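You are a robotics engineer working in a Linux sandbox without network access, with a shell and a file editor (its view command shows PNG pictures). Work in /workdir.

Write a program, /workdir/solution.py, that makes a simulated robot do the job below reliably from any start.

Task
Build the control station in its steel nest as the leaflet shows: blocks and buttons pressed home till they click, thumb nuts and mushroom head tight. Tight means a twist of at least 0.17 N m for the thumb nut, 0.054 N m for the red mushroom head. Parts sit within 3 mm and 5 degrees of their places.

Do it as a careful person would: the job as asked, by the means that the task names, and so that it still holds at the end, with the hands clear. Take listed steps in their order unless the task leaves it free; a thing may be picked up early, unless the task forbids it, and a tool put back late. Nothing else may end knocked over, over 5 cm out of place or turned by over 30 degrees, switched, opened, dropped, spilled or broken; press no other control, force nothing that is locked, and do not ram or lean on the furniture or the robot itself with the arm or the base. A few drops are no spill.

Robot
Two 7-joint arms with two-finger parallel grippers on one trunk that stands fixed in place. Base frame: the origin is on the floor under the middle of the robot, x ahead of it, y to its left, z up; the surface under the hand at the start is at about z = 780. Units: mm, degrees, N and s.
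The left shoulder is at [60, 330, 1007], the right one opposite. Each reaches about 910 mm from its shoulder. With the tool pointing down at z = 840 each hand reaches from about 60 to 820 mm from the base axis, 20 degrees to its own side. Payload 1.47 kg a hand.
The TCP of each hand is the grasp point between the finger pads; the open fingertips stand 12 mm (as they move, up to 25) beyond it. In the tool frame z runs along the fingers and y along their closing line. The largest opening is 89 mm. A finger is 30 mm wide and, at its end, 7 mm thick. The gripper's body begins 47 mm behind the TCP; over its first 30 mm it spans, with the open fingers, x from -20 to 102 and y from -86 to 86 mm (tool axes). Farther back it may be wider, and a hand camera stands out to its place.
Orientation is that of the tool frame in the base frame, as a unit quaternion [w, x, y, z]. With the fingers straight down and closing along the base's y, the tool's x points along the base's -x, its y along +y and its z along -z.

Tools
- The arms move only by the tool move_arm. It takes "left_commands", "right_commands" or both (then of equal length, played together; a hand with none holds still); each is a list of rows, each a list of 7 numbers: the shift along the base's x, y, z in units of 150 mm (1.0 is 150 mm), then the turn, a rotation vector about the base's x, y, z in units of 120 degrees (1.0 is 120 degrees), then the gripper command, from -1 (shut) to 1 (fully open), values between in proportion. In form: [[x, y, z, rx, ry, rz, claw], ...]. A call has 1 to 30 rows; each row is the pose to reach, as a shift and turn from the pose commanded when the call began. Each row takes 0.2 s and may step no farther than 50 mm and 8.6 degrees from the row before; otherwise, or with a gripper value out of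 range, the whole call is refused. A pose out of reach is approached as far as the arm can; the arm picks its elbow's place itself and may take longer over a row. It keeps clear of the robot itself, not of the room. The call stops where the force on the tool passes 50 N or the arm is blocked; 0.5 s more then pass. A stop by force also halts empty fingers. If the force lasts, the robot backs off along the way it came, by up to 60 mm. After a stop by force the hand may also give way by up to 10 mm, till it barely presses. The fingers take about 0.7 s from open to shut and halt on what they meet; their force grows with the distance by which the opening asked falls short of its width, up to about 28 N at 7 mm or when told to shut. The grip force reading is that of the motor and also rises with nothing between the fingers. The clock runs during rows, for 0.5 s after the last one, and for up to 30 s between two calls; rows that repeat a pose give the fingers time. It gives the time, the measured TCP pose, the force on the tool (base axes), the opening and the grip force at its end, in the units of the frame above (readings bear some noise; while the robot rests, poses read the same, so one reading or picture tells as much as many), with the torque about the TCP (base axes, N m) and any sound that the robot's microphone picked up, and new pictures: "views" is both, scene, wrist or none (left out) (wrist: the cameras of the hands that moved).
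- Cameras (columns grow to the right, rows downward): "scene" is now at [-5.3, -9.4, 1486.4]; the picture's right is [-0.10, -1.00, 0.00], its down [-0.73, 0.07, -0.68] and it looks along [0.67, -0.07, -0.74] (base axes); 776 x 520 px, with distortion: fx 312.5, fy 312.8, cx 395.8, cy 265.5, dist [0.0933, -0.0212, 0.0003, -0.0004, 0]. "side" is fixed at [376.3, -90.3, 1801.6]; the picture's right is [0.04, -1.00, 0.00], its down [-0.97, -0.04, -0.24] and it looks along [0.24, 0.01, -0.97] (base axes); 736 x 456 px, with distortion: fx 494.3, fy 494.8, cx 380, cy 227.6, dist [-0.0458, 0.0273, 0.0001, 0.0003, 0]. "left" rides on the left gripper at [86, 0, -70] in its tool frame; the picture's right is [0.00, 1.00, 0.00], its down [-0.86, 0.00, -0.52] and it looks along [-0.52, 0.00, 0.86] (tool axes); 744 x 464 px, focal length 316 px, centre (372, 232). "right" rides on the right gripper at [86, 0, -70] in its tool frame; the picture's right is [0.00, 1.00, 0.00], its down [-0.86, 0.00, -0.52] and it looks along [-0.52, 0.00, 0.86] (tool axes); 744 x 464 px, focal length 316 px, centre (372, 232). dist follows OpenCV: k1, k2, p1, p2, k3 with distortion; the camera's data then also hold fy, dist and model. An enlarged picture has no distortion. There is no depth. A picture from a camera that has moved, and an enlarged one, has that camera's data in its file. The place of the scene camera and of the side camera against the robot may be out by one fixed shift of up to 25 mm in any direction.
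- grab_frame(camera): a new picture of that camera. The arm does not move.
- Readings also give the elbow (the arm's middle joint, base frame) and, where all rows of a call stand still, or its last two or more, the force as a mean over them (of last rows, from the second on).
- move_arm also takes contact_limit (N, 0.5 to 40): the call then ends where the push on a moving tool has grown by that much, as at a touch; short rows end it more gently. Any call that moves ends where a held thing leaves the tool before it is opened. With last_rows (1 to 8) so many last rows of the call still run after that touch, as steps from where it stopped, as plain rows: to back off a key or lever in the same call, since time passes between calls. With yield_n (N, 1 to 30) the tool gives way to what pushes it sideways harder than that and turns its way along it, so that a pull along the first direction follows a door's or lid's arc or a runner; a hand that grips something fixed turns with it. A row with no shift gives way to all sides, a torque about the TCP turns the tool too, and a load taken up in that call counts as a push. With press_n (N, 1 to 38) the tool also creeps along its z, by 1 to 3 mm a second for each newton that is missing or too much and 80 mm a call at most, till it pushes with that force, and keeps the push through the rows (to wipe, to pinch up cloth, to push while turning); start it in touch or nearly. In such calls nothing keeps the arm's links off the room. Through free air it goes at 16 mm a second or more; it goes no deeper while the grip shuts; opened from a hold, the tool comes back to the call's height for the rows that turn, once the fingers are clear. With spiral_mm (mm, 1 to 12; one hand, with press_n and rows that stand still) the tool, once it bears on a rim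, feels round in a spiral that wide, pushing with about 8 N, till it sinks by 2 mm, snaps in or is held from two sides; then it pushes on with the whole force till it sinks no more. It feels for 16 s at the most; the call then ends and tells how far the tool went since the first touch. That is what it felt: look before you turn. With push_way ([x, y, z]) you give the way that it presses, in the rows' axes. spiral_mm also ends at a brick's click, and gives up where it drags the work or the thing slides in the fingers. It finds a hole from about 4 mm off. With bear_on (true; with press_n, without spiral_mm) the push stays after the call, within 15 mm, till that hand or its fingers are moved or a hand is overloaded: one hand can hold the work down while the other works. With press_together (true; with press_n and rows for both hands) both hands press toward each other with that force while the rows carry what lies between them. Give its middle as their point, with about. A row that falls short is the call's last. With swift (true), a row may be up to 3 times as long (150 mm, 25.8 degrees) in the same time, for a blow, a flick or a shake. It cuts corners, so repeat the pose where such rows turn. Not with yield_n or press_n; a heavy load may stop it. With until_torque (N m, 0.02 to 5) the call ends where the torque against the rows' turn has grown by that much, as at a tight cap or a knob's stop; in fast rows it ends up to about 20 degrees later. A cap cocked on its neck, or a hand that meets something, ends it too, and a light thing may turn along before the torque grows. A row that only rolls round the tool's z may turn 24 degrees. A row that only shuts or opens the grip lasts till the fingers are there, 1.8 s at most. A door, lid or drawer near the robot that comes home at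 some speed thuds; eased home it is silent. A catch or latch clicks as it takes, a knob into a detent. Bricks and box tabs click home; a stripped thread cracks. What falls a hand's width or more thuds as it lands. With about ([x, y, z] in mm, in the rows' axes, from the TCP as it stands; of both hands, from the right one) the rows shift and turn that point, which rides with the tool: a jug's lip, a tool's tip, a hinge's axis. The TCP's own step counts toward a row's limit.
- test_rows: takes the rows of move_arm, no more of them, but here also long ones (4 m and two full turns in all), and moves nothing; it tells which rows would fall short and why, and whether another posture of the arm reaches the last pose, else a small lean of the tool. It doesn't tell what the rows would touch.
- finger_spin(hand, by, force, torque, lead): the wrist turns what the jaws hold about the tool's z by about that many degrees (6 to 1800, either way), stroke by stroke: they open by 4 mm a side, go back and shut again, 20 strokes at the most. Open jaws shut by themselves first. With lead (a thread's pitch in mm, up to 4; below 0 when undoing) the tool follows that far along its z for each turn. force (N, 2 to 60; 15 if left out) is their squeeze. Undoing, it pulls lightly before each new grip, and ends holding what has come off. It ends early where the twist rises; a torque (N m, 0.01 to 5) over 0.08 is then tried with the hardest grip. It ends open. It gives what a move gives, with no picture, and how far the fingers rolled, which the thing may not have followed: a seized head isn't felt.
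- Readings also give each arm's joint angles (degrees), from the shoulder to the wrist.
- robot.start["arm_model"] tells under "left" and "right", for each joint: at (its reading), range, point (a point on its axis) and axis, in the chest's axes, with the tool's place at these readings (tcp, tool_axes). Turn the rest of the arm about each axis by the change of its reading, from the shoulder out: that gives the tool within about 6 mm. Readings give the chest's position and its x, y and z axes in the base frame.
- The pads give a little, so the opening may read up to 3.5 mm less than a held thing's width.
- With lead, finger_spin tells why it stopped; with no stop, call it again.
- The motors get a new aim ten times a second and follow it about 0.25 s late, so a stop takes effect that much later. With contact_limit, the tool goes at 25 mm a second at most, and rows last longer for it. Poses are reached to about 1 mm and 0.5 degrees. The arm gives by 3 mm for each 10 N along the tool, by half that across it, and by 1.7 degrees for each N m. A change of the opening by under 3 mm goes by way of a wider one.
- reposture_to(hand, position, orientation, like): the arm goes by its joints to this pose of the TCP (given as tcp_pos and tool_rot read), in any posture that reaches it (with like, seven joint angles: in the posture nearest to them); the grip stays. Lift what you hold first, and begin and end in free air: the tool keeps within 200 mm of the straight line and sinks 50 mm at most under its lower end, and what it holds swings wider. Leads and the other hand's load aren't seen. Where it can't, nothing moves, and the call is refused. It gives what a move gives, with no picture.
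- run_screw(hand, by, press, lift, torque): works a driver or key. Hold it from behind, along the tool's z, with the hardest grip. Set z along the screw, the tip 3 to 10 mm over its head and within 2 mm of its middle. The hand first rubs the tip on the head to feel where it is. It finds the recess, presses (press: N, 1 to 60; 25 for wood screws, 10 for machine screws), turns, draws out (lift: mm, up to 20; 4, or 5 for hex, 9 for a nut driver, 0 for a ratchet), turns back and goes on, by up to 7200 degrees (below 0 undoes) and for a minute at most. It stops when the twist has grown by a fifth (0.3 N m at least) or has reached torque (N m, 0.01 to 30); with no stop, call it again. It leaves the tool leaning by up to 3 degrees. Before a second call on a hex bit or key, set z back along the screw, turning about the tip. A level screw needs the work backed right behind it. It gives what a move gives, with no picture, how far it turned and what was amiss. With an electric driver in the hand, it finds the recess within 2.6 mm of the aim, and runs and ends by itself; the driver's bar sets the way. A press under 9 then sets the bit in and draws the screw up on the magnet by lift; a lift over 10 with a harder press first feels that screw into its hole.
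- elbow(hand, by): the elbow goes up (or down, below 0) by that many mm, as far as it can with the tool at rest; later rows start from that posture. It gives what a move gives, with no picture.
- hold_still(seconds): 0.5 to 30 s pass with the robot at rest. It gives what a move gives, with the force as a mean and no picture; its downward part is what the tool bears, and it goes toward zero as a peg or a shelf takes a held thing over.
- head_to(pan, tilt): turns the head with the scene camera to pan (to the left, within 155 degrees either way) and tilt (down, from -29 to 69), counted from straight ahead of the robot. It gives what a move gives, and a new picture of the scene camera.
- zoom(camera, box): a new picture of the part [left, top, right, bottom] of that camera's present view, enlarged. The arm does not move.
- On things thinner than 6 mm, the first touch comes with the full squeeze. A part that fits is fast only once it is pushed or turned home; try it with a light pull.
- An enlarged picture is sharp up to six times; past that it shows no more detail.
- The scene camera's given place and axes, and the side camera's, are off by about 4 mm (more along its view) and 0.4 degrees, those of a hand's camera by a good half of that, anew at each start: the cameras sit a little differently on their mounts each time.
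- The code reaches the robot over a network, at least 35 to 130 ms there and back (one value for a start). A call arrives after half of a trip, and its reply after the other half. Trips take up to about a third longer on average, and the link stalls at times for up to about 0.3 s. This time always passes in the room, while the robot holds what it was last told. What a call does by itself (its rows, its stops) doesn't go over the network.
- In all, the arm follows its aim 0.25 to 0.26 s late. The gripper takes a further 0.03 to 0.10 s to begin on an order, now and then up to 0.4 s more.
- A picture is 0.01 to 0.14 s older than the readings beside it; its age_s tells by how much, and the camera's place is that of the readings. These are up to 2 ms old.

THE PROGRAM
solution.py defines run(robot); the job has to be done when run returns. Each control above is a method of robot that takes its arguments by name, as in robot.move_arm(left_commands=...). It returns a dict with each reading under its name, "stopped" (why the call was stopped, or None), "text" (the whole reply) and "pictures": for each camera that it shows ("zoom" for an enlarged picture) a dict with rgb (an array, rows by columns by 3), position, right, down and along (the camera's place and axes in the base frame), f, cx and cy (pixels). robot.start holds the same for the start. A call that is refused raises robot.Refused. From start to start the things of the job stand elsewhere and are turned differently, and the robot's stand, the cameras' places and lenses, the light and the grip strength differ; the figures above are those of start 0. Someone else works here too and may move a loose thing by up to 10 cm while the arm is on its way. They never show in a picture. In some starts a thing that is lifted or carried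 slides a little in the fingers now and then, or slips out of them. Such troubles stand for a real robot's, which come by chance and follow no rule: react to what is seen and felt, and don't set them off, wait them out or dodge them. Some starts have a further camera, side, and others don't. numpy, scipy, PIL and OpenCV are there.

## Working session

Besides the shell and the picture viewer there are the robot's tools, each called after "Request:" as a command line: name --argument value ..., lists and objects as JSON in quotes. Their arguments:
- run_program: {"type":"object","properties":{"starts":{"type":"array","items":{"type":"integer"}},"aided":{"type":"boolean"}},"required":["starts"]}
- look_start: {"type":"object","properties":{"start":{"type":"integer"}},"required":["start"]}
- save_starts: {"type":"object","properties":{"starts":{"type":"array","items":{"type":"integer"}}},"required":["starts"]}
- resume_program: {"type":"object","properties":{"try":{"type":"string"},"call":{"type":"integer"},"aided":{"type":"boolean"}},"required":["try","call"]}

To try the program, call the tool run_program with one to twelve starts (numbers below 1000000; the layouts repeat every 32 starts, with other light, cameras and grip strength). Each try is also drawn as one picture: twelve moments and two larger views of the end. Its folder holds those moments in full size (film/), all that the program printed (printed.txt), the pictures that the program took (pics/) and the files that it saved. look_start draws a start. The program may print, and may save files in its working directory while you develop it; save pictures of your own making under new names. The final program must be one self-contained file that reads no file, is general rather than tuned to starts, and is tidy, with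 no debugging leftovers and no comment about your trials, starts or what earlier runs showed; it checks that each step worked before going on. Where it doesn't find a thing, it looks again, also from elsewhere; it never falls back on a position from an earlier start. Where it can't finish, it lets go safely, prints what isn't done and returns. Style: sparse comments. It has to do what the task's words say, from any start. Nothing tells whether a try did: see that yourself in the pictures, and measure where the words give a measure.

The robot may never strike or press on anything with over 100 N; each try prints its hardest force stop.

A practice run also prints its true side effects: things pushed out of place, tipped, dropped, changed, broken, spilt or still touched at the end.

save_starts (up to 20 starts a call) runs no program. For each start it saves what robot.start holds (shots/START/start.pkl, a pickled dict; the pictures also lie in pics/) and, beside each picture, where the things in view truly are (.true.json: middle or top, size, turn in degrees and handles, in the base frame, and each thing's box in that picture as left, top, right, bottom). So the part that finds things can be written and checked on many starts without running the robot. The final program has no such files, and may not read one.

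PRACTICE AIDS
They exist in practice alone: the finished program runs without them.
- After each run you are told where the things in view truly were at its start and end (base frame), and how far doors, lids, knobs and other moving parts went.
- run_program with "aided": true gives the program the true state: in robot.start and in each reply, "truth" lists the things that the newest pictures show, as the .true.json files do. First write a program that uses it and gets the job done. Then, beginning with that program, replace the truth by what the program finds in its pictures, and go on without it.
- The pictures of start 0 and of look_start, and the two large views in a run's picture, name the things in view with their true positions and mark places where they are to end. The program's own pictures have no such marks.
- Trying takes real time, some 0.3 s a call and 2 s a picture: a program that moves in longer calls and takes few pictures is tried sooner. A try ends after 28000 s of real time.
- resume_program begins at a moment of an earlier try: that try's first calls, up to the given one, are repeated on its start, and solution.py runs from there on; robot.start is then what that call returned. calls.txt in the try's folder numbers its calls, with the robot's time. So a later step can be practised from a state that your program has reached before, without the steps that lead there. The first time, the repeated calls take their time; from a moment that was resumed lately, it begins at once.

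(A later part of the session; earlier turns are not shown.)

Request:
run_program --starts '[16,17,18,19,20,21]' --aided false

```text
start 16: the program ran to its end; ended at 954 s after 584 calls; force stops 0; side effects: none; picture: runs/063_start16/film.png
truly, at the start (base frame, mm): steel nest middle [563.0, 180.0, 789.0], turned -90.0 degrees; station box middle [490.0, 465.0, 817.0], turned -90.0 degrees; cable gland middle [650.0, 525.0, 794.0], turned -90.0 degrees; cable gland middle [726.0, 412.0, 790.0], turned -24.0 degrees; station cover middle [580.0, 465.0, 795.0], turned -90.0 degrees; green contact block middle [419.0, 49.0, 797.0], turned -123.0 degrees; blue lamp block middle [607.0, -61.0, 801.0], turned 46.0 degrees; red contact block middle [677.0, 142.0, 797.0], turned -36.0 degrees; thumb nut middle [736.0, 185.0, 788.0], turned 89.0 degrees; thumb nut middle [553.0, 9.0, 792.0], turned -100.0 degrees; green run button middle [523.0, -82.0, 797.0], turned -35.0 degrees; blue pilot lens middle [450.0, 228.0, 794.0], turned -154.0 degrees; stop actuator middle [712.0, 22.0, 799.0], turned 35.0 degrees; red mushroom head middle [504.0, -220.0, 795.0], turned 109.0 degrees; housing tray middle [558.0, 465.0, 787.0], turned -90.0 degrees; button tray middle [558.0, -105.0, 787.0], turned -90.0 degrees
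truly, at the end (base frame, mm): steel nest middle [563.0, 180.0, 789.0], turned -90.0 degrees; station box middle [563.0, 181.0, 823.0], turned -90.0 degrees; cable gland middle [564.0, 285.0, 810.0], turned 90.0 degrees; cable gland middle [563.0, 76.0, 810.0], turned -89.0 degrees; station cover middle [564.0, 181.0, 831.0], turned -90.0 degrees; green contact block middle [564.0, 223.0, 812.0], turned -90.0 degrees; blue lamp block middle [563.0, 181.0, 812.0], turned 89.0 degrees; red contact block middle [563.0, 139.0, 812.0], turned -90.0 degrees; thumb nut middle [563.0, 101.0, 850.0], turned 95.0 degrees; thumb nut middle [564.0, 261.0, 850.0], turned -47.0 degrees; green run button middle [564.0, 223.0, 845.0], turned -50.0 degrees; blue pilot lens middle [564.0, 181.0, 847.0], turned 161.0 degrees; stop actuator middle [564.0, 139.0, 851.0], turned 0.0 degrees; red mushroom head middle [564.0, 139.0, 871.0], turned 179.0 degrees; orange wooden block middle [443.0, -370.0, 802.0], turned 7.0 degrees; yellow wooden block middle [457.0, -438.0, 802.0], turned 18.0 degrees
truly, parts that move: rear probe pin slides from 0 (shut) to 2 (open) mm: -0 at the start, -0 to -0 on the way, -0 at the end
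green contact block: it is not where it was
The control station is built.

start 17: the program ran to its end; ended at 1017 s after 619 calls; force stops 0; side effects: none; picture: runs/063_start17/film.png
truly, at the start (base frame, mm): steel nest middle [572.0, 125.0, 789.0], turned -8.0 degrees; station box middle [490.0, 365.0, 817.0], turned -90.0 degrees; cable gland middle [650.0, 425.0, 794.0], turned -90.0 degrees; cable gland middle [721.0, 386.0, 790.0], turned 79.0 degrees; station cover middle [580.0, 365.0, 795.0], turned -90.0 degrees; green contact block middle [565.0, -2.0, 797.0], turned -52.0 degrees; blue lamp block middle [517.0, -287.0, 801.0], turned 66.0 degrees; red contact block middle [456.0, 18.0, 797.0], turned 65.0 degrees; thumb nut middle [515.0, -227.0, 792.0], turned -168.0 degrees; thumb nut middle [725.0, -47.0, 788.0], turned 6.0 degrees; green run button middle [558.0, -290.0, 797.0], turned 0.0 degrees; blue pilot lens middle [651.0, 4.0, 794.0], turned 74.0 degrees; stop actuator middle [630.0, -205.0, 803.0], turned 0.0 degrees; red mushroom head middle [630.0, -290.0, 795.0], turned 0.0 degrees; housing tray middle [558.0, 365.0, 787.0], turned -90.0 degrees; button tray middle [558.0, -205.0, 787.0], turned -90.0 degrees
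truly, at the end (base frame, mm): steel nest middle [572.0, 125.0, 789.0], turned -8.0 degrees; station box middle [572.0, 125.0, 823.0], turned -8.0 degrees; cable gland middle [469.0, 140.0, 810.0], turned 172.0 degrees; cable gland middle [676.0, 110.0, 810.0], turned -8.0 degrees; station cover middle [573.0, 125.0, 831.0], turned -8.0 degrees; green contact block middle [531.0, 131.0, 812.0], turned -9.0 degrees; blue lamp block middle [572.0, 125.0, 812.0], turned 172.0 degrees; red contact block middle [614.0, 119.0, 812.0], turned -8.0 degrees; thumb nut middle [493.0, 137.0, 850.0], turned -150.0 degrees; thumb nut middle [652.0, 113.0, 850.0], turned -10.0 degrees; green run button middle [531.0, 131.0, 845.0], turned 23.0 degrees; blue pilot lens middle [573.0, 125.0, 847.0], turned 81.0 degrees; stop actuator middle [615.0, 119.0, 851.0], turned 1.0 degrees; red mushroom head middle [615.0, 119.0, 871.0], turned 32.0 degrees; orange wooden block middle [467.0, -452.0, 802.0], turned -4.0 degrees; yellow wooden block middle [469.0, -522.0, 802.0], turned 7.0 degrees
The control station is built.

start 18: the program ran to its end; ended at 1172 s after 676 calls; force stops 0; side effects: none; picture: runs/063_start18/film.png
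truly, at the start (base frame, mm): steel nest middle [624.0, 128.0, 789.0], turned -93.0 degrees; station box middle [546.0, 408.0, 817.0], turned -91.0 degrees; cable gland middle [670.0, 505.0, 794.0], turned 117.0 degrees; cable gland middle [463.0, 245.0, 790.0], turned 138.0 degrees; station cover middle [632.0, 374.0, 795.0], turned 78.0 degrees; green contact block middle [641.0, -139.0, 801.0], turned -76.0 degrees; blue lamp block middle [512.0, -261.0, 801.0], turned 17.0 degrees; red contact block middle [787.0, 172.0, 798.0], turned 35.0 degrees; thumb nut middle [530.0, 188.0, 788.0], turned -124.0 degrees; thumb nut middle [478.0, -171.0, 788.0], turned 125.0 degrees; green run button middle [625.0, -268.0, 797.0], turned 54.0 degrees; blue pilot lens middle [492.0, 56.0, 794.0], turned 12.0 degrees; stop actuator middle [752.0, 24.0, 799.0], turned 21.0 degrees; red mushroom head middle [554.0, -123.0, 795.0], turned 38.0 degrees; button tray middle [608.0, -155.0, 787.0], turned -90.0 degrees; orange wooden block middle [486.0, -399.0, 802.0], turned -5.0 degrees
truly, at the end (base frame, mm): steel nest middle [624.0, 128.0, 789.0], turned -93.0 degrees; station box middle [624.0, 128.0, 823.0], turned -93.0 degrees; cable gland middle [630.0, 232.0, 810.0], turned 87.0 degrees; cable gland middle [619.0, 23.0, 810.0], turned -93.0 degrees; station cover middle [625.0, 127.0, 831.0], turned -93.0 degrees; green contact block middle [626.0, 170.0, 812.0], turned -94.0 degrees; blue lamp block middle [624.0, 128.0, 812.0], turned -93.0 degrees; red contact block middle [622.0, 86.0, 812.0], turned 87.0 degrees; thumb nut middle [628.0, 208.0, 850.0], turned -147.0 degrees; thumb nut middle [620.0, 48.0, 850.0], turned 70.0 degrees; green run button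 middle [627.0, 169.0, 845.0], turned 126.0 degrees; blue pilot lens middle [625.0, 127.0, 847.0], turned -21.0 degrees; stop actuator middle [622.0, 85.0, 851.0], turned -17.0 degrees; red mushroom head middle [622.0, 85.0, 871.0], turned 59.0 degrees; orange wooden block middle [486.0, -399.0, 802.0], turned -5.0 degrees; yellow wooden block middle [486.0, -469.0, 802.0], turned 6.0 degrees
The control station is built.

start 19: the program ran to its end; ended at 998 s after 601 calls; force stops 0; side effects: none; picture: runs/063_start19/film.png
truly, at the start (base frame, mm): steel nest middle [578.0, 72.0, 789.0], turned -86.0 degrees; station box middle [494.0, 357.0, 817.0], turned -84.0 degrees; cable gland middle [648.0, 432.0, 794.0], turned -84.0 degrees; cable gland middle [715.0, 137.0, 790.0], turned 131.0 degrees; station cover middle [584.0, 366.0, 795.0], turned -84.0 degrees; green contact block middle [499.0, -150.0, 801.0], turned 101.0 degrees; blue lamp block middle [629.0, -126.0, 801.0], turned 113.0 degrees; red contact block middle [475.0, 45.0, 797.0], turned -93.0 degrees; thumb nut middle [700.0, -43.0, 788.0], turned -113.0 degrees; thumb nut middle [688.0, -142.0, 788.0], turned -5.0 degrees; green run button middle [545.0, -319.0, 797.0], turned -20.0 degrees; blue pilot lens middle [718.0, 75.0, 795.0], turned -156.0 degrees; stop actuator middle [449.0, -18.0, 799.0], turned -22.0 degrees; red mushroom head middle [620.0, -265.0, 795.0], turned 83.0 degrees; button tray middle [558.0, -205.0, 787.0], turned -90.0 degrees; orange wooden block middle [438.0, -421.0, 802.0], turned -3.0 degrees
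truly, at the end (base frame, mm): steel nest middle [578.0, 71.0, 789.0], turned -86.0 degrees; station box middle [579.0, 72.0, 823.0], turned -86.0 degrees; cable gland middle [571.0, 176.0, 810.0], turned 94.0 degrees; cable gland middle [586.0, -33.0, 810.0], turned -86.0 degrees; station cover middle [579.0, 71.0, 831.0], turned -86.0 degrees; green contact block middle [576.0, 113.0, 812.0], turned 94.0 degrees; blue lamp block middle [579.0, 72.0, 812.0], turned 94.0 degrees; red contact block middle [581.0, 30.0, 812.0], turned -86.0 degrees; thumb nut middle [573.0, 151.0, 850.0], turned -117.0 degrees; thumb nut middle [584.0, -8.0, 850.0], turned 10.0 degrees; green run button middle [576.0, 113.0, 845.0], turned -46.0 degrees; blue pilot lens middle [579.0, 71.0, 847.0], turned 163.0 degrees; stop actuator middle [582.0, 29.0, 851.0], turned -39.0 degrees; red mushroom head middle [582.0, 29.0, 871.0], turned 112.0 degrees; orange wooden block middle [438.0, -421.0, 802.0], turned -3.0 degrees; yellow wooden block middle [441.0, -491.0, 802.0], turned 8.0 degrees
red contact block: the fingers missed it
The control station is built.

start 20: the program ran to its end; ended at 1090 s after 650 calls; force stops 0; side effects: none; picture: runs/063_start20/film.png
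truly, at the start (base frame, mm): steel nest middle [494.0, 12.0, 789.0], turned -170.0 degrees; station box middle [520.0, 244.0, 817.0], turned -86.0 degrees; cable gland middle [646.0, 193.0, 794.0], turned 32.0 degrees; cable gland middle [727.0, -5.0, 790.0], turned -90.0 degrees; station cover middle [759.0, 162.0, 791.0], turned -91.0 degrees; green contact block middle [482.0, -99.0, 797.0], turned -22.0 degrees; blue lamp block middle [588.0, -266.0, 801.0], turned -34.0 degrees; red contact block middle [702.0, -96.0, 797.0], turned -128.0 degrees; thumb nut middle [760.0, -219.0, 788.0], turned -58.0 degrees; thumb nut middle [646.0, -94.0, 788.0], turned 151.0 degrees; green run button middle [524.0, -252.0, 797.0], turned 65.0 degrees; blue pilot lens middle [769.0, -120.0, 794.0], turned 85.0 degrees; stop actuator middle [540.0, -88.0, 799.0], turned -174.0 degrees; red mushroom head middle [662.0, -334.0, 795.0], turned 94.0 degrees; button tray middle [592.0, -298.0, 787.0], turned -93.0 degrees; housing tray middle [588.0, 249.0, 787.0], turned -86.0 degrees
truly, at the end (base frame, mm): steel nest middle [494.0, 12.0, 789.0], turned -170.0 degrees; station box middle [494.0, 12.0, 823.0], turned -171.0 degrees; cable gland middle [391.0, -5.0, 810.0], turned -171.0 degrees; cable gland middle [597.0, 29.0, 810.0], turned 9.0 degrees; station cover middle [495.0, 12.0, 831.0], turned -171.0 degrees; green contact block middle [536.0, 19.0, 812.0], turned 9.0 degrees; blue lamp block middle [494.0, 12.0, 812.0], turned 9.0 degrees; red contact block middle [453.0, 5.0, 812.0], turned 9.0 degrees; thumb nut middle [415.0, -1.0, 850.0], turned -55.0 degrees; thumb nut middle [573.0, 25.0, 850.0], turned 154.0 degrees; green run button middle [536.0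, 19.0, 845.0], turned 87.0 degrees; blue pilot lens middle [495.0, 12.0, 847.0], turned 109.0 degrees; stop actuator middle [453.0, 5.0, 851.0], turned -172.0 degrees; red mushroom head middle [453.0, 5.0, 871.0], turned 51.0 degrees; orange wooden block middle [488.0, -519.0, 802.0], turned -8.0 degrees; yellow wooden block middle [485.0, -589.0, 802.0], turned 3.0 degrees
green contact block: it is not where it was
cover: it needs another grip
stop actuator: it has come out of its catch
The control station is built.

start 21: the program ran to its end; ended at 950 s after 562 calls; force stops 0; side effects: none; picture: runs/063_start21/film.png
truly, at the start (base frame, mm): steel nest middle [563.0, 30.0, 789.0], turned -90.0 degrees; station box middle [524.0, 297.0, 817.0], turned 101.0 degrees; cable gland middle [605.0, 198.0, 794.0], turned 45.0 degrees; cable gland middle [791.0, 308.0, 790.0], turned 138.0 degrees; station cover middle [706.0, 112.0, 791.0], turned -94.0 degrees; green contact block middle [478.0, -230.0, 801.0], turned 25.0 degrees; blue lamp block middle [482.0, -274.0, 801.0], turned -75.0 degrees; red contact block middle [439.0, 60.0, 797.0], turned -134.0 degrees; thumb nut middle [425.0, -9.0, 788.0], turned 56.0 degrees; thumb nut middle [731.0, -35.0, 788.0], turned 77.0 degrees; green run button middle [497.0, -168.0, 797.0], turned 32.0 degrees; blue pilot lens middle [738.0, -203.0, 794.0], turned 155.0 degrees; stop actuator middle [671.0, -36.0, 799.0], turned -120.0 degrees; red mushroom head middle [613.0, -184.0, 795.0], turned -144.0 degrees; button tray middle [558.0, -255.0, 787.0], turned -90.0 degrees; housing tray middle [548.0, 307.0, 787.0], turned -92.0 degrees
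truly, at the end (base frame, mm): steel nest middle [563.0, 30.0, 789.0], turned -90.0 degrees; station box middle [564.0, 30.0, 823.0], turned -90.0 degrees; cable gland middle [564.0, -74.0, 810.0], turned -90.0 degrees; cable gland middle [563.0, 135.0, 810.0], turned 90.0 degrees; station cover middle [564.0, 30.0, 831.0], turned -90.0 degrees; green contact block middle [564.0, 72.0, 812.0], turned 90.0 degrees; blue lamp block middle [564.0, 30.0, 812.0], turned -90.0 degrees; red contact block middle [564.0, -12.0, 812.0], turned -90.0 degrees; thumb nut middle [564.0, 110.0, 850.0], turned 48.0 degrees; thumb nut middle [564.0, -50.0, 850.0], turned 52.0 degrees; green run button middle [564.0, 72.0, 845.0], turned 78.0 degrees; blue pilot lens middle [564.0, 30.0, 847.0], turned 155.0 degrees; stop actuator middle [564.0, -12.0, 851.0], turned -97.0 degrees; red mushroom head middle [564.0, -12.0, 871.0], turned -135.0 degrees; orange wooden block middle [449.0, -461.0, 802.0], turned -12.0 degrees; yellow wooden block middle [441.0, -530.0, 802.0], turned -1.0 degrees
The control station is built.
```

```bash
cd /workdir; cp solution.py /workdir/solution_063.py; cp -r dev dev_063; ls runs/063_start16; head -c 1500 runs/063_start16/calls.txt; tail -n 20 runs/063_start16/calls.txt | cut -c1-300
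```

```text
calls.txt
film
film.png
pics
printed.txt
solution.py
1 1.0 s move_arm
2 5.9 s reposture_to
3 6.9 s move_arm
4 11.8 s reposture_to
5 14.0 s move_arm
6 14.1 s zoom
7 16.6 s move_arm
8 18.9 s move_arm
9 19.0 s zoom
10 21.4 s move_arm
11 23.6 s move_arm
12 23.7 s zoom
13 25.1 s move_arm
14 25.2 s zoom
15 27.1 s move_arm
16 27.2 s zoom
17 28.6 s move_arm
18 28.7 s zoom
19 30.5 s move_arm
20 30.6 s zoom
21 32.1 s move_arm
22 32.2 s zoom
23 37.0 s move_arm
24 40.8 s move_arm
25 40.9 s zoom
26 42.3 s move_arm
27 42.4 s zoom
28 46.0 s move_arm
29 46.1 s zoom
30 47.5 s move_arm
31 47.6 s zoom
32 49.6 s move_arm
33 49.8 s zoom
34 51.2 s move_arm
35 51.3 s zoom
36 54.1 s move_arm
37 54.2 s zoom
38 55.6 s move_arm
39 55.7 s zoom
40 57.9 s move_arm
41 58.0 s zoom
42 59.4 s move_arm
43 59.5 s zoom
44 62.1 s move_arm
45 62.2 s zoom
46 63.7 s move_arm
47 63.8 s zoom
48 69.0 s move_arm
49 73.2 s move_arm
50 75.4 s reposture_to
51 77.7 s move_arm
52 77.8 s zoom
53 79.3 s move_arm
54 79.4 s zoom
55 81.2 s move_arm
56 81.3 s zoom
57 82.8 s move_arm
58 82.9 s zoom
59 84.8 s move_arm
60 84.9 s zoom
61 86.4 s move_arm
62 86.5 s zoom
63 91.3 s move_arm
64 95.1 s move_arm
65 95.2 s zoom
66 96.7 s move_arm
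67 96.8 s zoom
68 100.2 s move_arm
69 100.3 s zoom
70 101.7 s move_arm
71 101.8 s zoom
72 103.8 s move_arm
73 103.9 s zoom
74 105.4 s move_arm
75 105.5 s zoom
76 108.3 s move_arm
77 108.4 s zoom
78 109.8 s move_arm
79 109.9 s zoom
80 112.0 s move_arm
81 112.1 s zoom
82 113.5 s move_arm
83 113.6 s zoom
84 115.6 s move_arm
85 115.7 s zoom
86 117.2 s move565 916.6 s move_arm
566 918.4 s move_arm
567 922.0 s move_arm
568 923.0 s move_arm
569 924.4 s move_arm
570 925.6 s move_arm
571 931.6 s move_arm
572 931.7 s zoom
573 933.0 s move_arm
574 934.2 s move_arm
575 935.2 s move_arm
576 940.8 s move_arm
577 942.1 s move_arm
578 943.6 s move_arm
579 944.4 s move_arm
580 945.6 s move_arm
581 947.0 s move_arm
582 947.1 s zoom
583 951.6 s move_arm
584 953.8 s move_arm
```

View /workdir/runs/063_start20/film.png

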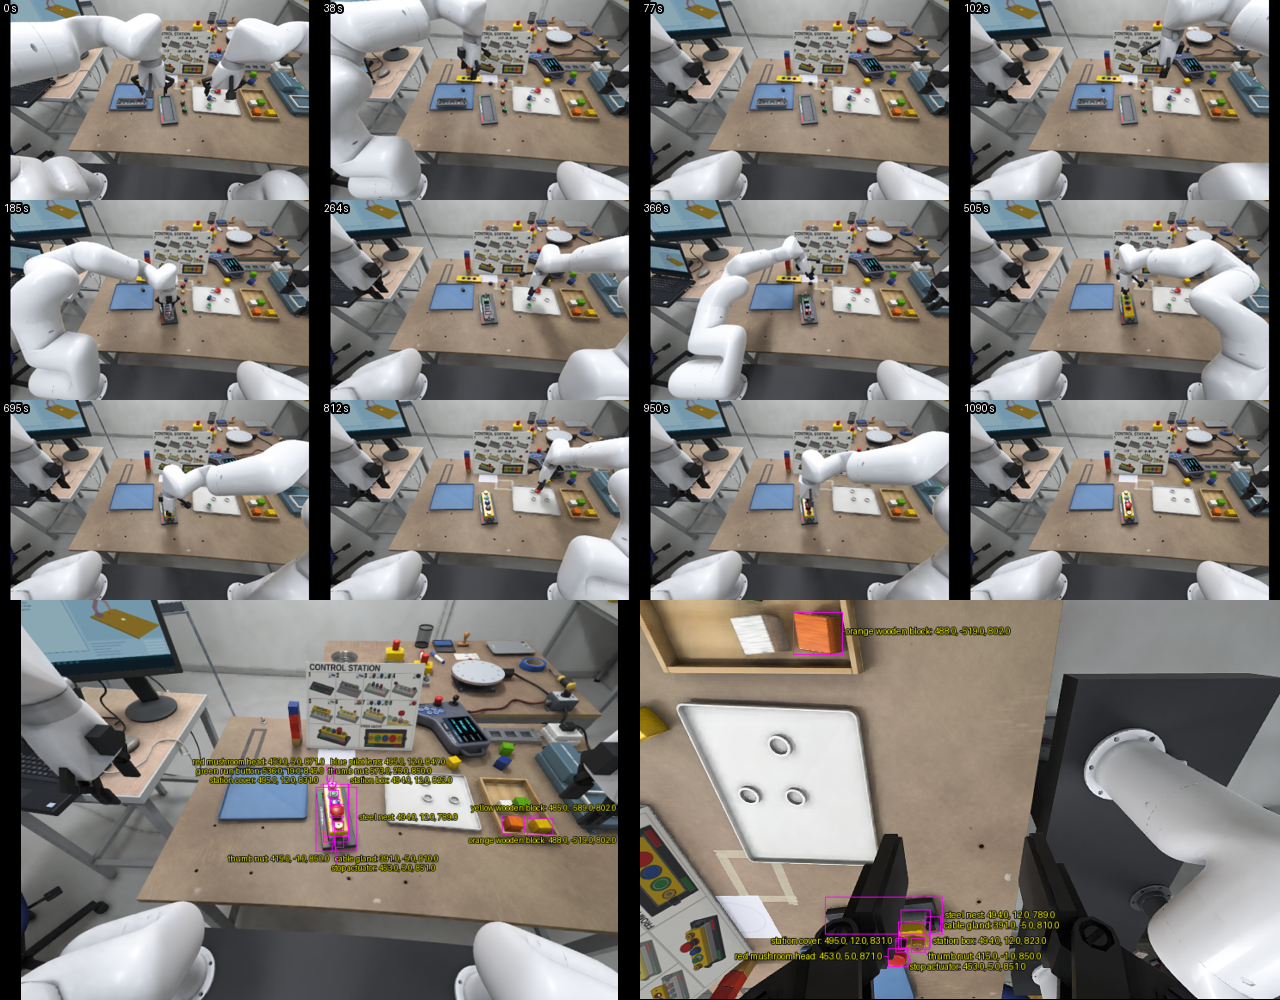

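Request:
run_program --starts '[22,23,24,25,26,27]' --aided false

```text
start 22: the program ran to its end; ended at 1035 s after 634 calls; force stops 0; side effects: none; picture: runs/064_start22/film.png
truly, at the start (base frame, mm): steel nest middle [479.0, 89.0, 789.0], turned 14.0 degrees; station box middle [540.0, 365.0, 817.0], turned -90.0 degrees; cable gland middle [684.0, 373.0, 794.0], turned 80.0 degrees; cable gland middle [735.0, 184.0, 790.0], turned -149.0 degrees; station cover middle [630.0, 365.0, 795.0], turned -90.0 degrees; green contact block middle [553.0, -165.0, 801.0], turned 85.0 degrees; blue lamp block middle [508.0, -303.0, 801.0], turned -91.0 degrees; red contact block middle [463.0, -157.0, 797.0], turned -80.0 degrees; thumb nut middle [699.0, 34.0, 788.0], turned 17.0 degrees; thumb nut middle [721.0, 134.0, 788.0], turned -120.0 degrees; green run button middle [608.0, -290.0, 797.0], turned 0.0 degrees; blue pilot lens middle [781.0, -88.0, 794.0], turned -84.0 degrees; stop actuator middle [561.0, -90.0, 803.0], turned 177.0 degrees; red mushroom head middle [680.0, -290.0, 795.0], turned 0.0 degrees; button tray middle [608.0, -205.0, 787.0], turned -90.0 degrees
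truly, at the end (base frame, mm): steel nest middle [479.0, 89.0, 789.0], turned 14.0 degrees; station box middle [479.0, 89.0, 823.0], turned 13.0 degrees; cable gland middle [378.0, 65.0, 810.0], turned -167.0 degrees; cable gland middle [581.0, 113.0, 810.0], turned 13.0 degrees; station cover middle [480.0, 88.0, 831.0], turned 13.0 degrees; green contact block middle [439.0, 79.0, 812.0], turned -167.0 degrees; blue lamp block middle [479.0, 89.0, 812.0], turned 14.0 degrees; red contact block middle [520.0, 99.0, 812.0], turned 13.0 degrees; thumb nut middle [557.0, 108.0, 850.0], turned -8.0 degrees; thumb nut middle [402.0, 70.0, 850.0], turned -160.0 degrees; green run button middle [439.0, 79.0, 845.0], turned 45.0 degrees; blue pilot lens middle [480.0, 88.0, 847.0], turned -86.0 degrees; stop actuator middle [521.0, 98.0, 851.0], turned -129.0 degrees; red mushroom head middle [521.0, 98.0, 871.0], turned 24.0 degrees; yellow wooden block middle [504.0, -494.0, 802.0], turned -16.0 degrees; orange wooden block middle [530.0, -428.0, 802.0], turned -27.0 degrees
thumb nut: it slipped out of the fingers
stop actuator: it has come out of its catch
The control station is built.

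start 23: the program ran to its end; ended at 948 s after 581 calls; force stops 0; side effects: none; picture: runs/064_start23/film.png
truly, at the start (base frame, mm): steel nest middle [565.0, 126.0, 789.0], turned -87.0 degrees; station box middle [492.0, 410.0, 817.0], turned -91.0 degrees; cable gland middle [655.0, 399.0, 794.0], turned -102.0 degrees; cable gland middle [655.0, 201.0, 790.0], turned 34.0 degrees; station cover middle [582.0, 408.0, 795.0], turned -91.0 degrees; green contact block middle [461.0, -77.0, 801.0], turned 160.0 degrees; blue lamp block middle [601.0, -128.0, 801.0], turned -71.0 degrees; red contact block middle [686.0, 41.0, 797.0], turned 40.0 degrees; thumb nut middle [421.0, 18.0, 788.0], turned 91.0 degrees; thumb nut middle [725.0, 100.0, 788.0], turned -95.0 degrees; green run button middle [623.0, -214.0, 797.0], turned 90.0 degrees; blue pilot lens middle [473.0, 141.0, 794.0], turned -150.0 degrees; stop actuator middle [564.0, -58.0, 803.0], turned -93.0 degrees; red mushroom head middle [494.0, -225.0, 795.0], turned 144.0 degrees; button tray middle [558.0, -155.0, 787.0], turned -90.0 degrees; housing tray middle [560.0, 408.0, 787.0], turned -91.0 degrees
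truly, at the end (base frame, mm): steel nest middle [565.0, 126.0, 789.0], turned -87.0 degrees; station box middle [565.0, 126.0, 823.0], turned -87.0 degrees; cable gland middle [560.0, 230.0, 810.0], turned 93.0 degrees; cable gland middle [570.0, 22.0, 810.0], turned -87.0 degrees; station cover middle [565.0, 125.0, 831.0], turned -87.0 degrees; green contact block middle [563.0, 168.0, 812.0], turned -87.0 degrees; blue lamp block middle [565.0, 126.0, 812.0], turned -88.0 degrees; red contact block middle [567.0, 84.0, 812.0], turned 93.0 degrees; thumb nut middle [561.0, 206.0, 850.0], turned 106.0 degrees; thumb nut middle [568.0, 46.0, 850.0], turned -130.0 degrees; green run button middle [563.0, 167.0, 845.0], turned 137.0 degrees; blue pilot lens middle [565.0, 125.0, 847.0], turned -177.0 degrees; stop actuator middle [567.0, 83.0, 851.0], turned -110.0 degrees; red mushroom head middle [567.0, 83.0, 871.0], turned 157.0 degrees; yellow wooden block middle [433.0, -432.0, 802.0], turned -14.0 degrees; orange wooden block middle [456.0, -366.0, 802.0], turned -25.0 degrees
The control station is built.

start 24: the program ran to its end; ended at 1045 s after 620 calls; force stops 0; side effects: none; picture: runs/064_start24/film.png
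truly, at the start (base frame, mm): steel nest middle [643.0, 128.0, 789.0], turned -90.0 degrees; station box middle [540.0, 415.0, 817.0], turned -90.0 degrees; cable gland middle [702.0, 409.0, 794.0], turned -150.0 degrees; cable gland middle [463.0, 381.0, 790.0], turned 54.0 degrees; station cover middle [630.0, 415.0, 795.0], turned -90.0 degrees; green contact block middle [543.0, -117.0, 801.0], turned 165.0 degrees; blue lamp block middle [663.0, -56.0, 801.0], turned -47.0 degrees; red contact block middle [637.0, -97.0, 801.0], turned -80.0 degrees; thumb nut middle [735.0, 122.0, 788.0], turned 8.0 degrees; thumb nut middle [740.0, -70.0, 788.0], turned 125.0 degrees; green run button middle [626.0, -178.0, 797.0], turned -9.0 degrees; blue pilot lens middle [775.0, -5.0, 794.0], turned 115.0 degrees; stop actuator middle [497.0, 123.0, 799.0], turned 60.0 degrees; red mushroom head middle [680.0, -240.0, 795.0], turned 0.0 degrees; yellow wooden block middle [525.0, -476.0, 802.0], turned 8.0 degrees; orange wooden block middle [522.0, -406.0, 802.0], turned -3.0 degrees
truly, at the end (base frame, mm): steel nest middle [643.0, 128.0, 789.0], turned -90.0 degrees; station box middle [644.0, 127.0, 823.0], turned -90.0 degrees; cable gland middle [644.0, 23.0, 810.0], turned -90.0 degrees; cable gland middle [643.0, 232.0, 810.0], turned 90.0 degrees; station cover middle [644.0, 127.0, 831.0], turned -90.0 degrees; green contact block middle [643.0, 169.0, 812.0], turned -90.0 degrees; blue lamp block middle [644.0, 127.0, 812.0], turned -90.0 degrees; red contact block middle [644.0, 85.0, 812.0], turned -90.0 degrees; thumb nut middle [643.0, 207.0, 850.0], turned -13.0 degrees; thumb nut middle [644.0, 47.0, 850.0], turned 136.0 degrees; green run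 button middle [644.0, 169.0, 845.0], turned -53.0 degrees; blue pilot lens middle [644.0, 127.0, 847.0], turned 85.0 degrees; stop actuator middle [645.0, 85.0, 851.0], turned 13.0 degrees; red mushroom head middle [645.0, 85.0, 871.0], turned -3.0 degrees; orange wooden block middle [522.0, -406.0, 802.0], turned -3.0 degrees; yellow wooden block middle [525.0, -476.0, 802.0], turned 8.0 degrees
cover: it is not where it was
stop actuator: it has come out of its catch
The control station is built.

start 25: the program ran to its end; ended at 998 s after 612 calls; force stops 0; side effects: none; picture: runs/064_start25/film.png
truly, at the start (base frame, mm): steel nest middle [626.0, 130.0, 789.0], turned -94.0 degrees; station box middle [540.0, 415.0, 817.0], turned -90.0 degrees; cable gland middle [698.0, 382.0, 794.0], turned 128.0 degrees; cable gland middle [721.0, 212.0, 790.0], turned 53.0 degrees; station cover middle [630.0, 415.0, 795.0], turned -90.0 degrees; green contact block middle [728.0, 90.0, 797.0], turned -176.0 degrees; blue lamp block middle [549.0, -33.0, 801.0], turned 92.0 degrees; red contact block middle [632.0, -73.0, 801.0], turned -48.0 degrees; thumb nut middle [505.0, 117.0, 788.0], turned -110.0 degrees; thumb nut middle [799.0, 21.0, 788.0], turned 138.0 degrees; green run button middle [648.0, -258.0, 797.0], turned 157.0 degrees; blue pilot lens middle [707.0, -162.0, 798.0], turned 134.0 degrees; stop actuator middle [473.0, -64.0, 799.0], turned -19.0 degrees; red mushroom head middle [516.0, -149.0, 795.0], turned -139.0 degrees; button tray middle [608.0, -155.0, 787.0], turned -90.0 degrees; orange wooden block middle [520.0, -360.0, 802.0], turned -7.0 degrees
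truly, at the end (base frame, mm): steel nest middle [626.0, 130.0, 789.0], turned -94.0 degrees; station box middle [626.0, 131.0, 823.0], turned -94.0 degrees; cable gland middle [633.0, 235.0, 810.0], turned 86.0 degrees; cable gland middle [620.0, 26.0, 810.0], turned -91.0 degrees; station cover middle [627.0, 131.0, 831.0], turned -94.0 degrees; green contact block middle [629.0, 173.0, 812.0], turned -94.0 degrees; blue lamp block middle [626.0, 131.0, 812.0], turned 86.0 degrees; red contact block middle [623.0, 89.0, 812.0], turned -94.0 degrees; thumb nut middle [632.0, 211.0, 850.0], turned -134.0 degrees; thumb nut middle [621.0, 51.0, 850.0], turned 113.0 degrees; green run button middle [630.0, 173.0, 845.0], turned 168.0 degrees; blue pilot lens middle [627.0, 131.0, 847.0], turned 175.0 degrees; stop actuator middle [624.0, 89.0, 851.0], turned -106.0 degrees; red mushroom head middle [624.0, 89.0, 871.0], turned -165.0 degrees; yellow wooden block middle [518.0, -430.0, 802.0], turned 4.0 degrees; orange wooden block middle [520.0, -360.0, 802.0], turned -7.0 degrees
thumb nut: the fingers missed it
The control station is built.

start 26: the program ran to its end; ended at 1029 s after 613 calls; force stops 0; side effects: none; picture: runs/064_start26/film.png
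truly, at the start (base frame, mm): steel nest middle [653.0, 93.0, 789.0], turned -92.0 degrees; station box middle [540.0, 365.0, 817.0], turned -90.0 degrees; cable gland middle [701.0, 403.0, 794.0], turned 93.0 degrees; cable gland middle [535.0, 184.0, 790.0], turned -80.0 degrees; station cover middle [630.0, 365.0, 795.0], turned -90.0 degrees; green contact block middle [517.0, 62.0, 797.0], turned 168.0 degrees; blue lamp block middle [521.0, -262.0, 801.0], turned -132.0 degrees; red contact block middle [771.0, 41.0, 798.0], turned 86.0 degrees; thumb nut middle [620.0, -156.0, 792.0], turned 0.0 degrees; thumb nut middle [706.0, -146.0, 792.0], turned 106.0 degrees; green run button middle [565.0, -131.0, 797.0], turned 1.0 degrees; blue pilot lens middle [705.0, -83.0, 798.0], turned 81.0 degrees; stop actuator middle [450.0, -87.0, 794.0], turned -96.0 degrees; red mushroom head middle [516.0, -193.0, 795.0], turned 123.0 degrees; button tray middle [608.0, -205.0, 787.0], turned -90.0 degrees; orange wooden block middle [487.0, -444.0, 802.0], turned -4.0 degrees
truly, at the end (base frame, mm): steel nest middle [653.0, 93.0, 789.0], turned -92.0 degrees; station box middle [654.0, 94.0, 823.0], turned -92.0 degrees; cable gland middle [657.0, 198.0, 810.0], turned 88.0 degrees; cable gland middle [651.0, -11.0, 810.0], turned -92.0 degrees; station cover middle [654.0, 93.0, 831.0], turned -92.0 degrees; green contact block middle [655.0, 135.0, 812.0], turned -92.0 degrees; blue lamp block middle [654.0, 94.0, 812.0], turned -92.0 degrees; red contact block middle [652.0, 52.0, 812.0], turned 88.0 degrees; thumb nut middle [656.0, 173.0, 850.0], turned 8.0 degrees; thumb nut middle [651.0, 14.0, 850.0], turned 113.0 degrees; green run button middle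 [656.0, 135.0, 845.0], turned -16.0 degrees; blue pilot lens middle [654.0, 93.0, 847.0], turned 79.0 degrees; stop actuator middle [653.0, 51.0, 851.0], turned 178.0 degrees; red mushroom head middle [653.0, 51.0, 871.0], turned 145.0 degrees; orange wooden block middle [487.0, -444.0, 802.0], turned -4.0 degrees; yellow wooden block middle [488.0, -514.0, 802.0], turned 7.0 degrees
The control station is built.

start 27: the program ran to its end; ended at 1308 s after 636 calls; force stops 0; side effects: none; picture: runs/064_start27/film.png
truly, at the start (base frame, mm): steel nest middle [613.0, 30.0, 789.0], turned -90.0 degrees; station box middle [548.0, 311.0, 817.0], turned -90.0 degrees; cable gland middle [708.0, 371.0, 794.0], turned -90.0 degrees; cable gland middle [763.0, 30.0, 790.0], turned 36.0 degrees; station cover middle [638.0, 311.0, 795.0], turned -90.0 degrees; green contact block middle [460.0, -237.0, 797.0], turned 26.0 degrees; blue lamp block middle [621.0, -183.0, 801.0], turned -48.0 degrees; red contact block middle [543.0, -134.0, 801.0], turned 67.0 degrees; thumb nut middle [712.0, -24.0, 788.0], turned 88.0 degrees; thumb nut middle [506.0, -17.0, 788.0], turned 108.0 degrees; green run button middle [560.0, -367.0, 797.0], turned 121.0 degrees; blue pilot lens middle [545.0, -188.0, 798.0], turned 16.0 degrees; stop actuator middle [667.0, -132.0, 803.0], turned 76.0 degrees; red mushroom head middle [739.0, -182.0, 793.0], turned -149.0 degrees; button tray middle [608.0, -255.0, 787.0], turned -90.0 degrees
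truly, at the end (base frame, mm): steel nest middle [613.0, 30.0, 789.0], turned -90.0 degrees; station box middle [613.0, 30.0, 823.0], turned -90.0 degrees; cable gland middle [613.0, -74.0, 810.0], turned -90.0 degrees; cable gland middle [613.0, 135.0, 810.0], turned 90.0 degrees; station cover middle [613.0, 30.0, 831.0], turned -90.0 degrees; green contact block middle [613.0, 72.0, 812.0], turned 89.0 degrees; blue lamp block middle [613.0, 30.0, 812.0], turned -91.0 degrees; red contact block middle [613.0, -12.0, 812.0], turned 89.0 degrees; thumb nut middle [598.0, -25.0, 850.0], turned 94.0 degrees; thumb nut middle [614.0, 110.0, 850.0], turned 117.0 degrees; green run button middle [560.0, -366.0, 797.0], turned 120.0 degrees; blue pilot lens middle [545.0, -187.0, 798.0], turned 16.0 degrees; stop actuator middle [667.0, -132.0, 803.0], turned 76.0 degrees; red mushroom head middle [739.0, -182.0, 793.0], turned -149.0 degrees; orange wooden block middle [491.0, -516.0, 802.0], turned 4.0 degrees; yellow wooden block middle [502.0, -585.0, 802.0], turned 15.0 degrees
truly, parts that move: rear probe pin slides from 0 (shut) to 2 (open) mm: -0 at the start, -0 to -0 on the way, -0 at the end
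thumb nut: it slipped out of the fingers
thumb nut: it is not where it was
thumb nut: it is not where it was
thumb nut: no hand can get hold of it
thumb nut: no hand can get hold of it
thumb nut: it is not where it was
thumb nut: no hand can get hold of it
thumb nut: no hand can get hold of it
thumb nut: no hand can get hold of it
thumb nut: no hand can get hold of it
thumb nut: it is not where it was
thumb nut: it is not where it was
thumb nut: it needs another grip
thumb nut: something is in the way of the fingers
thumb nut: it is not where it was
thumb nut: it is not where it was
Not done: thumb nut, run button, pilot lens, stop actuator, mushroom head
```

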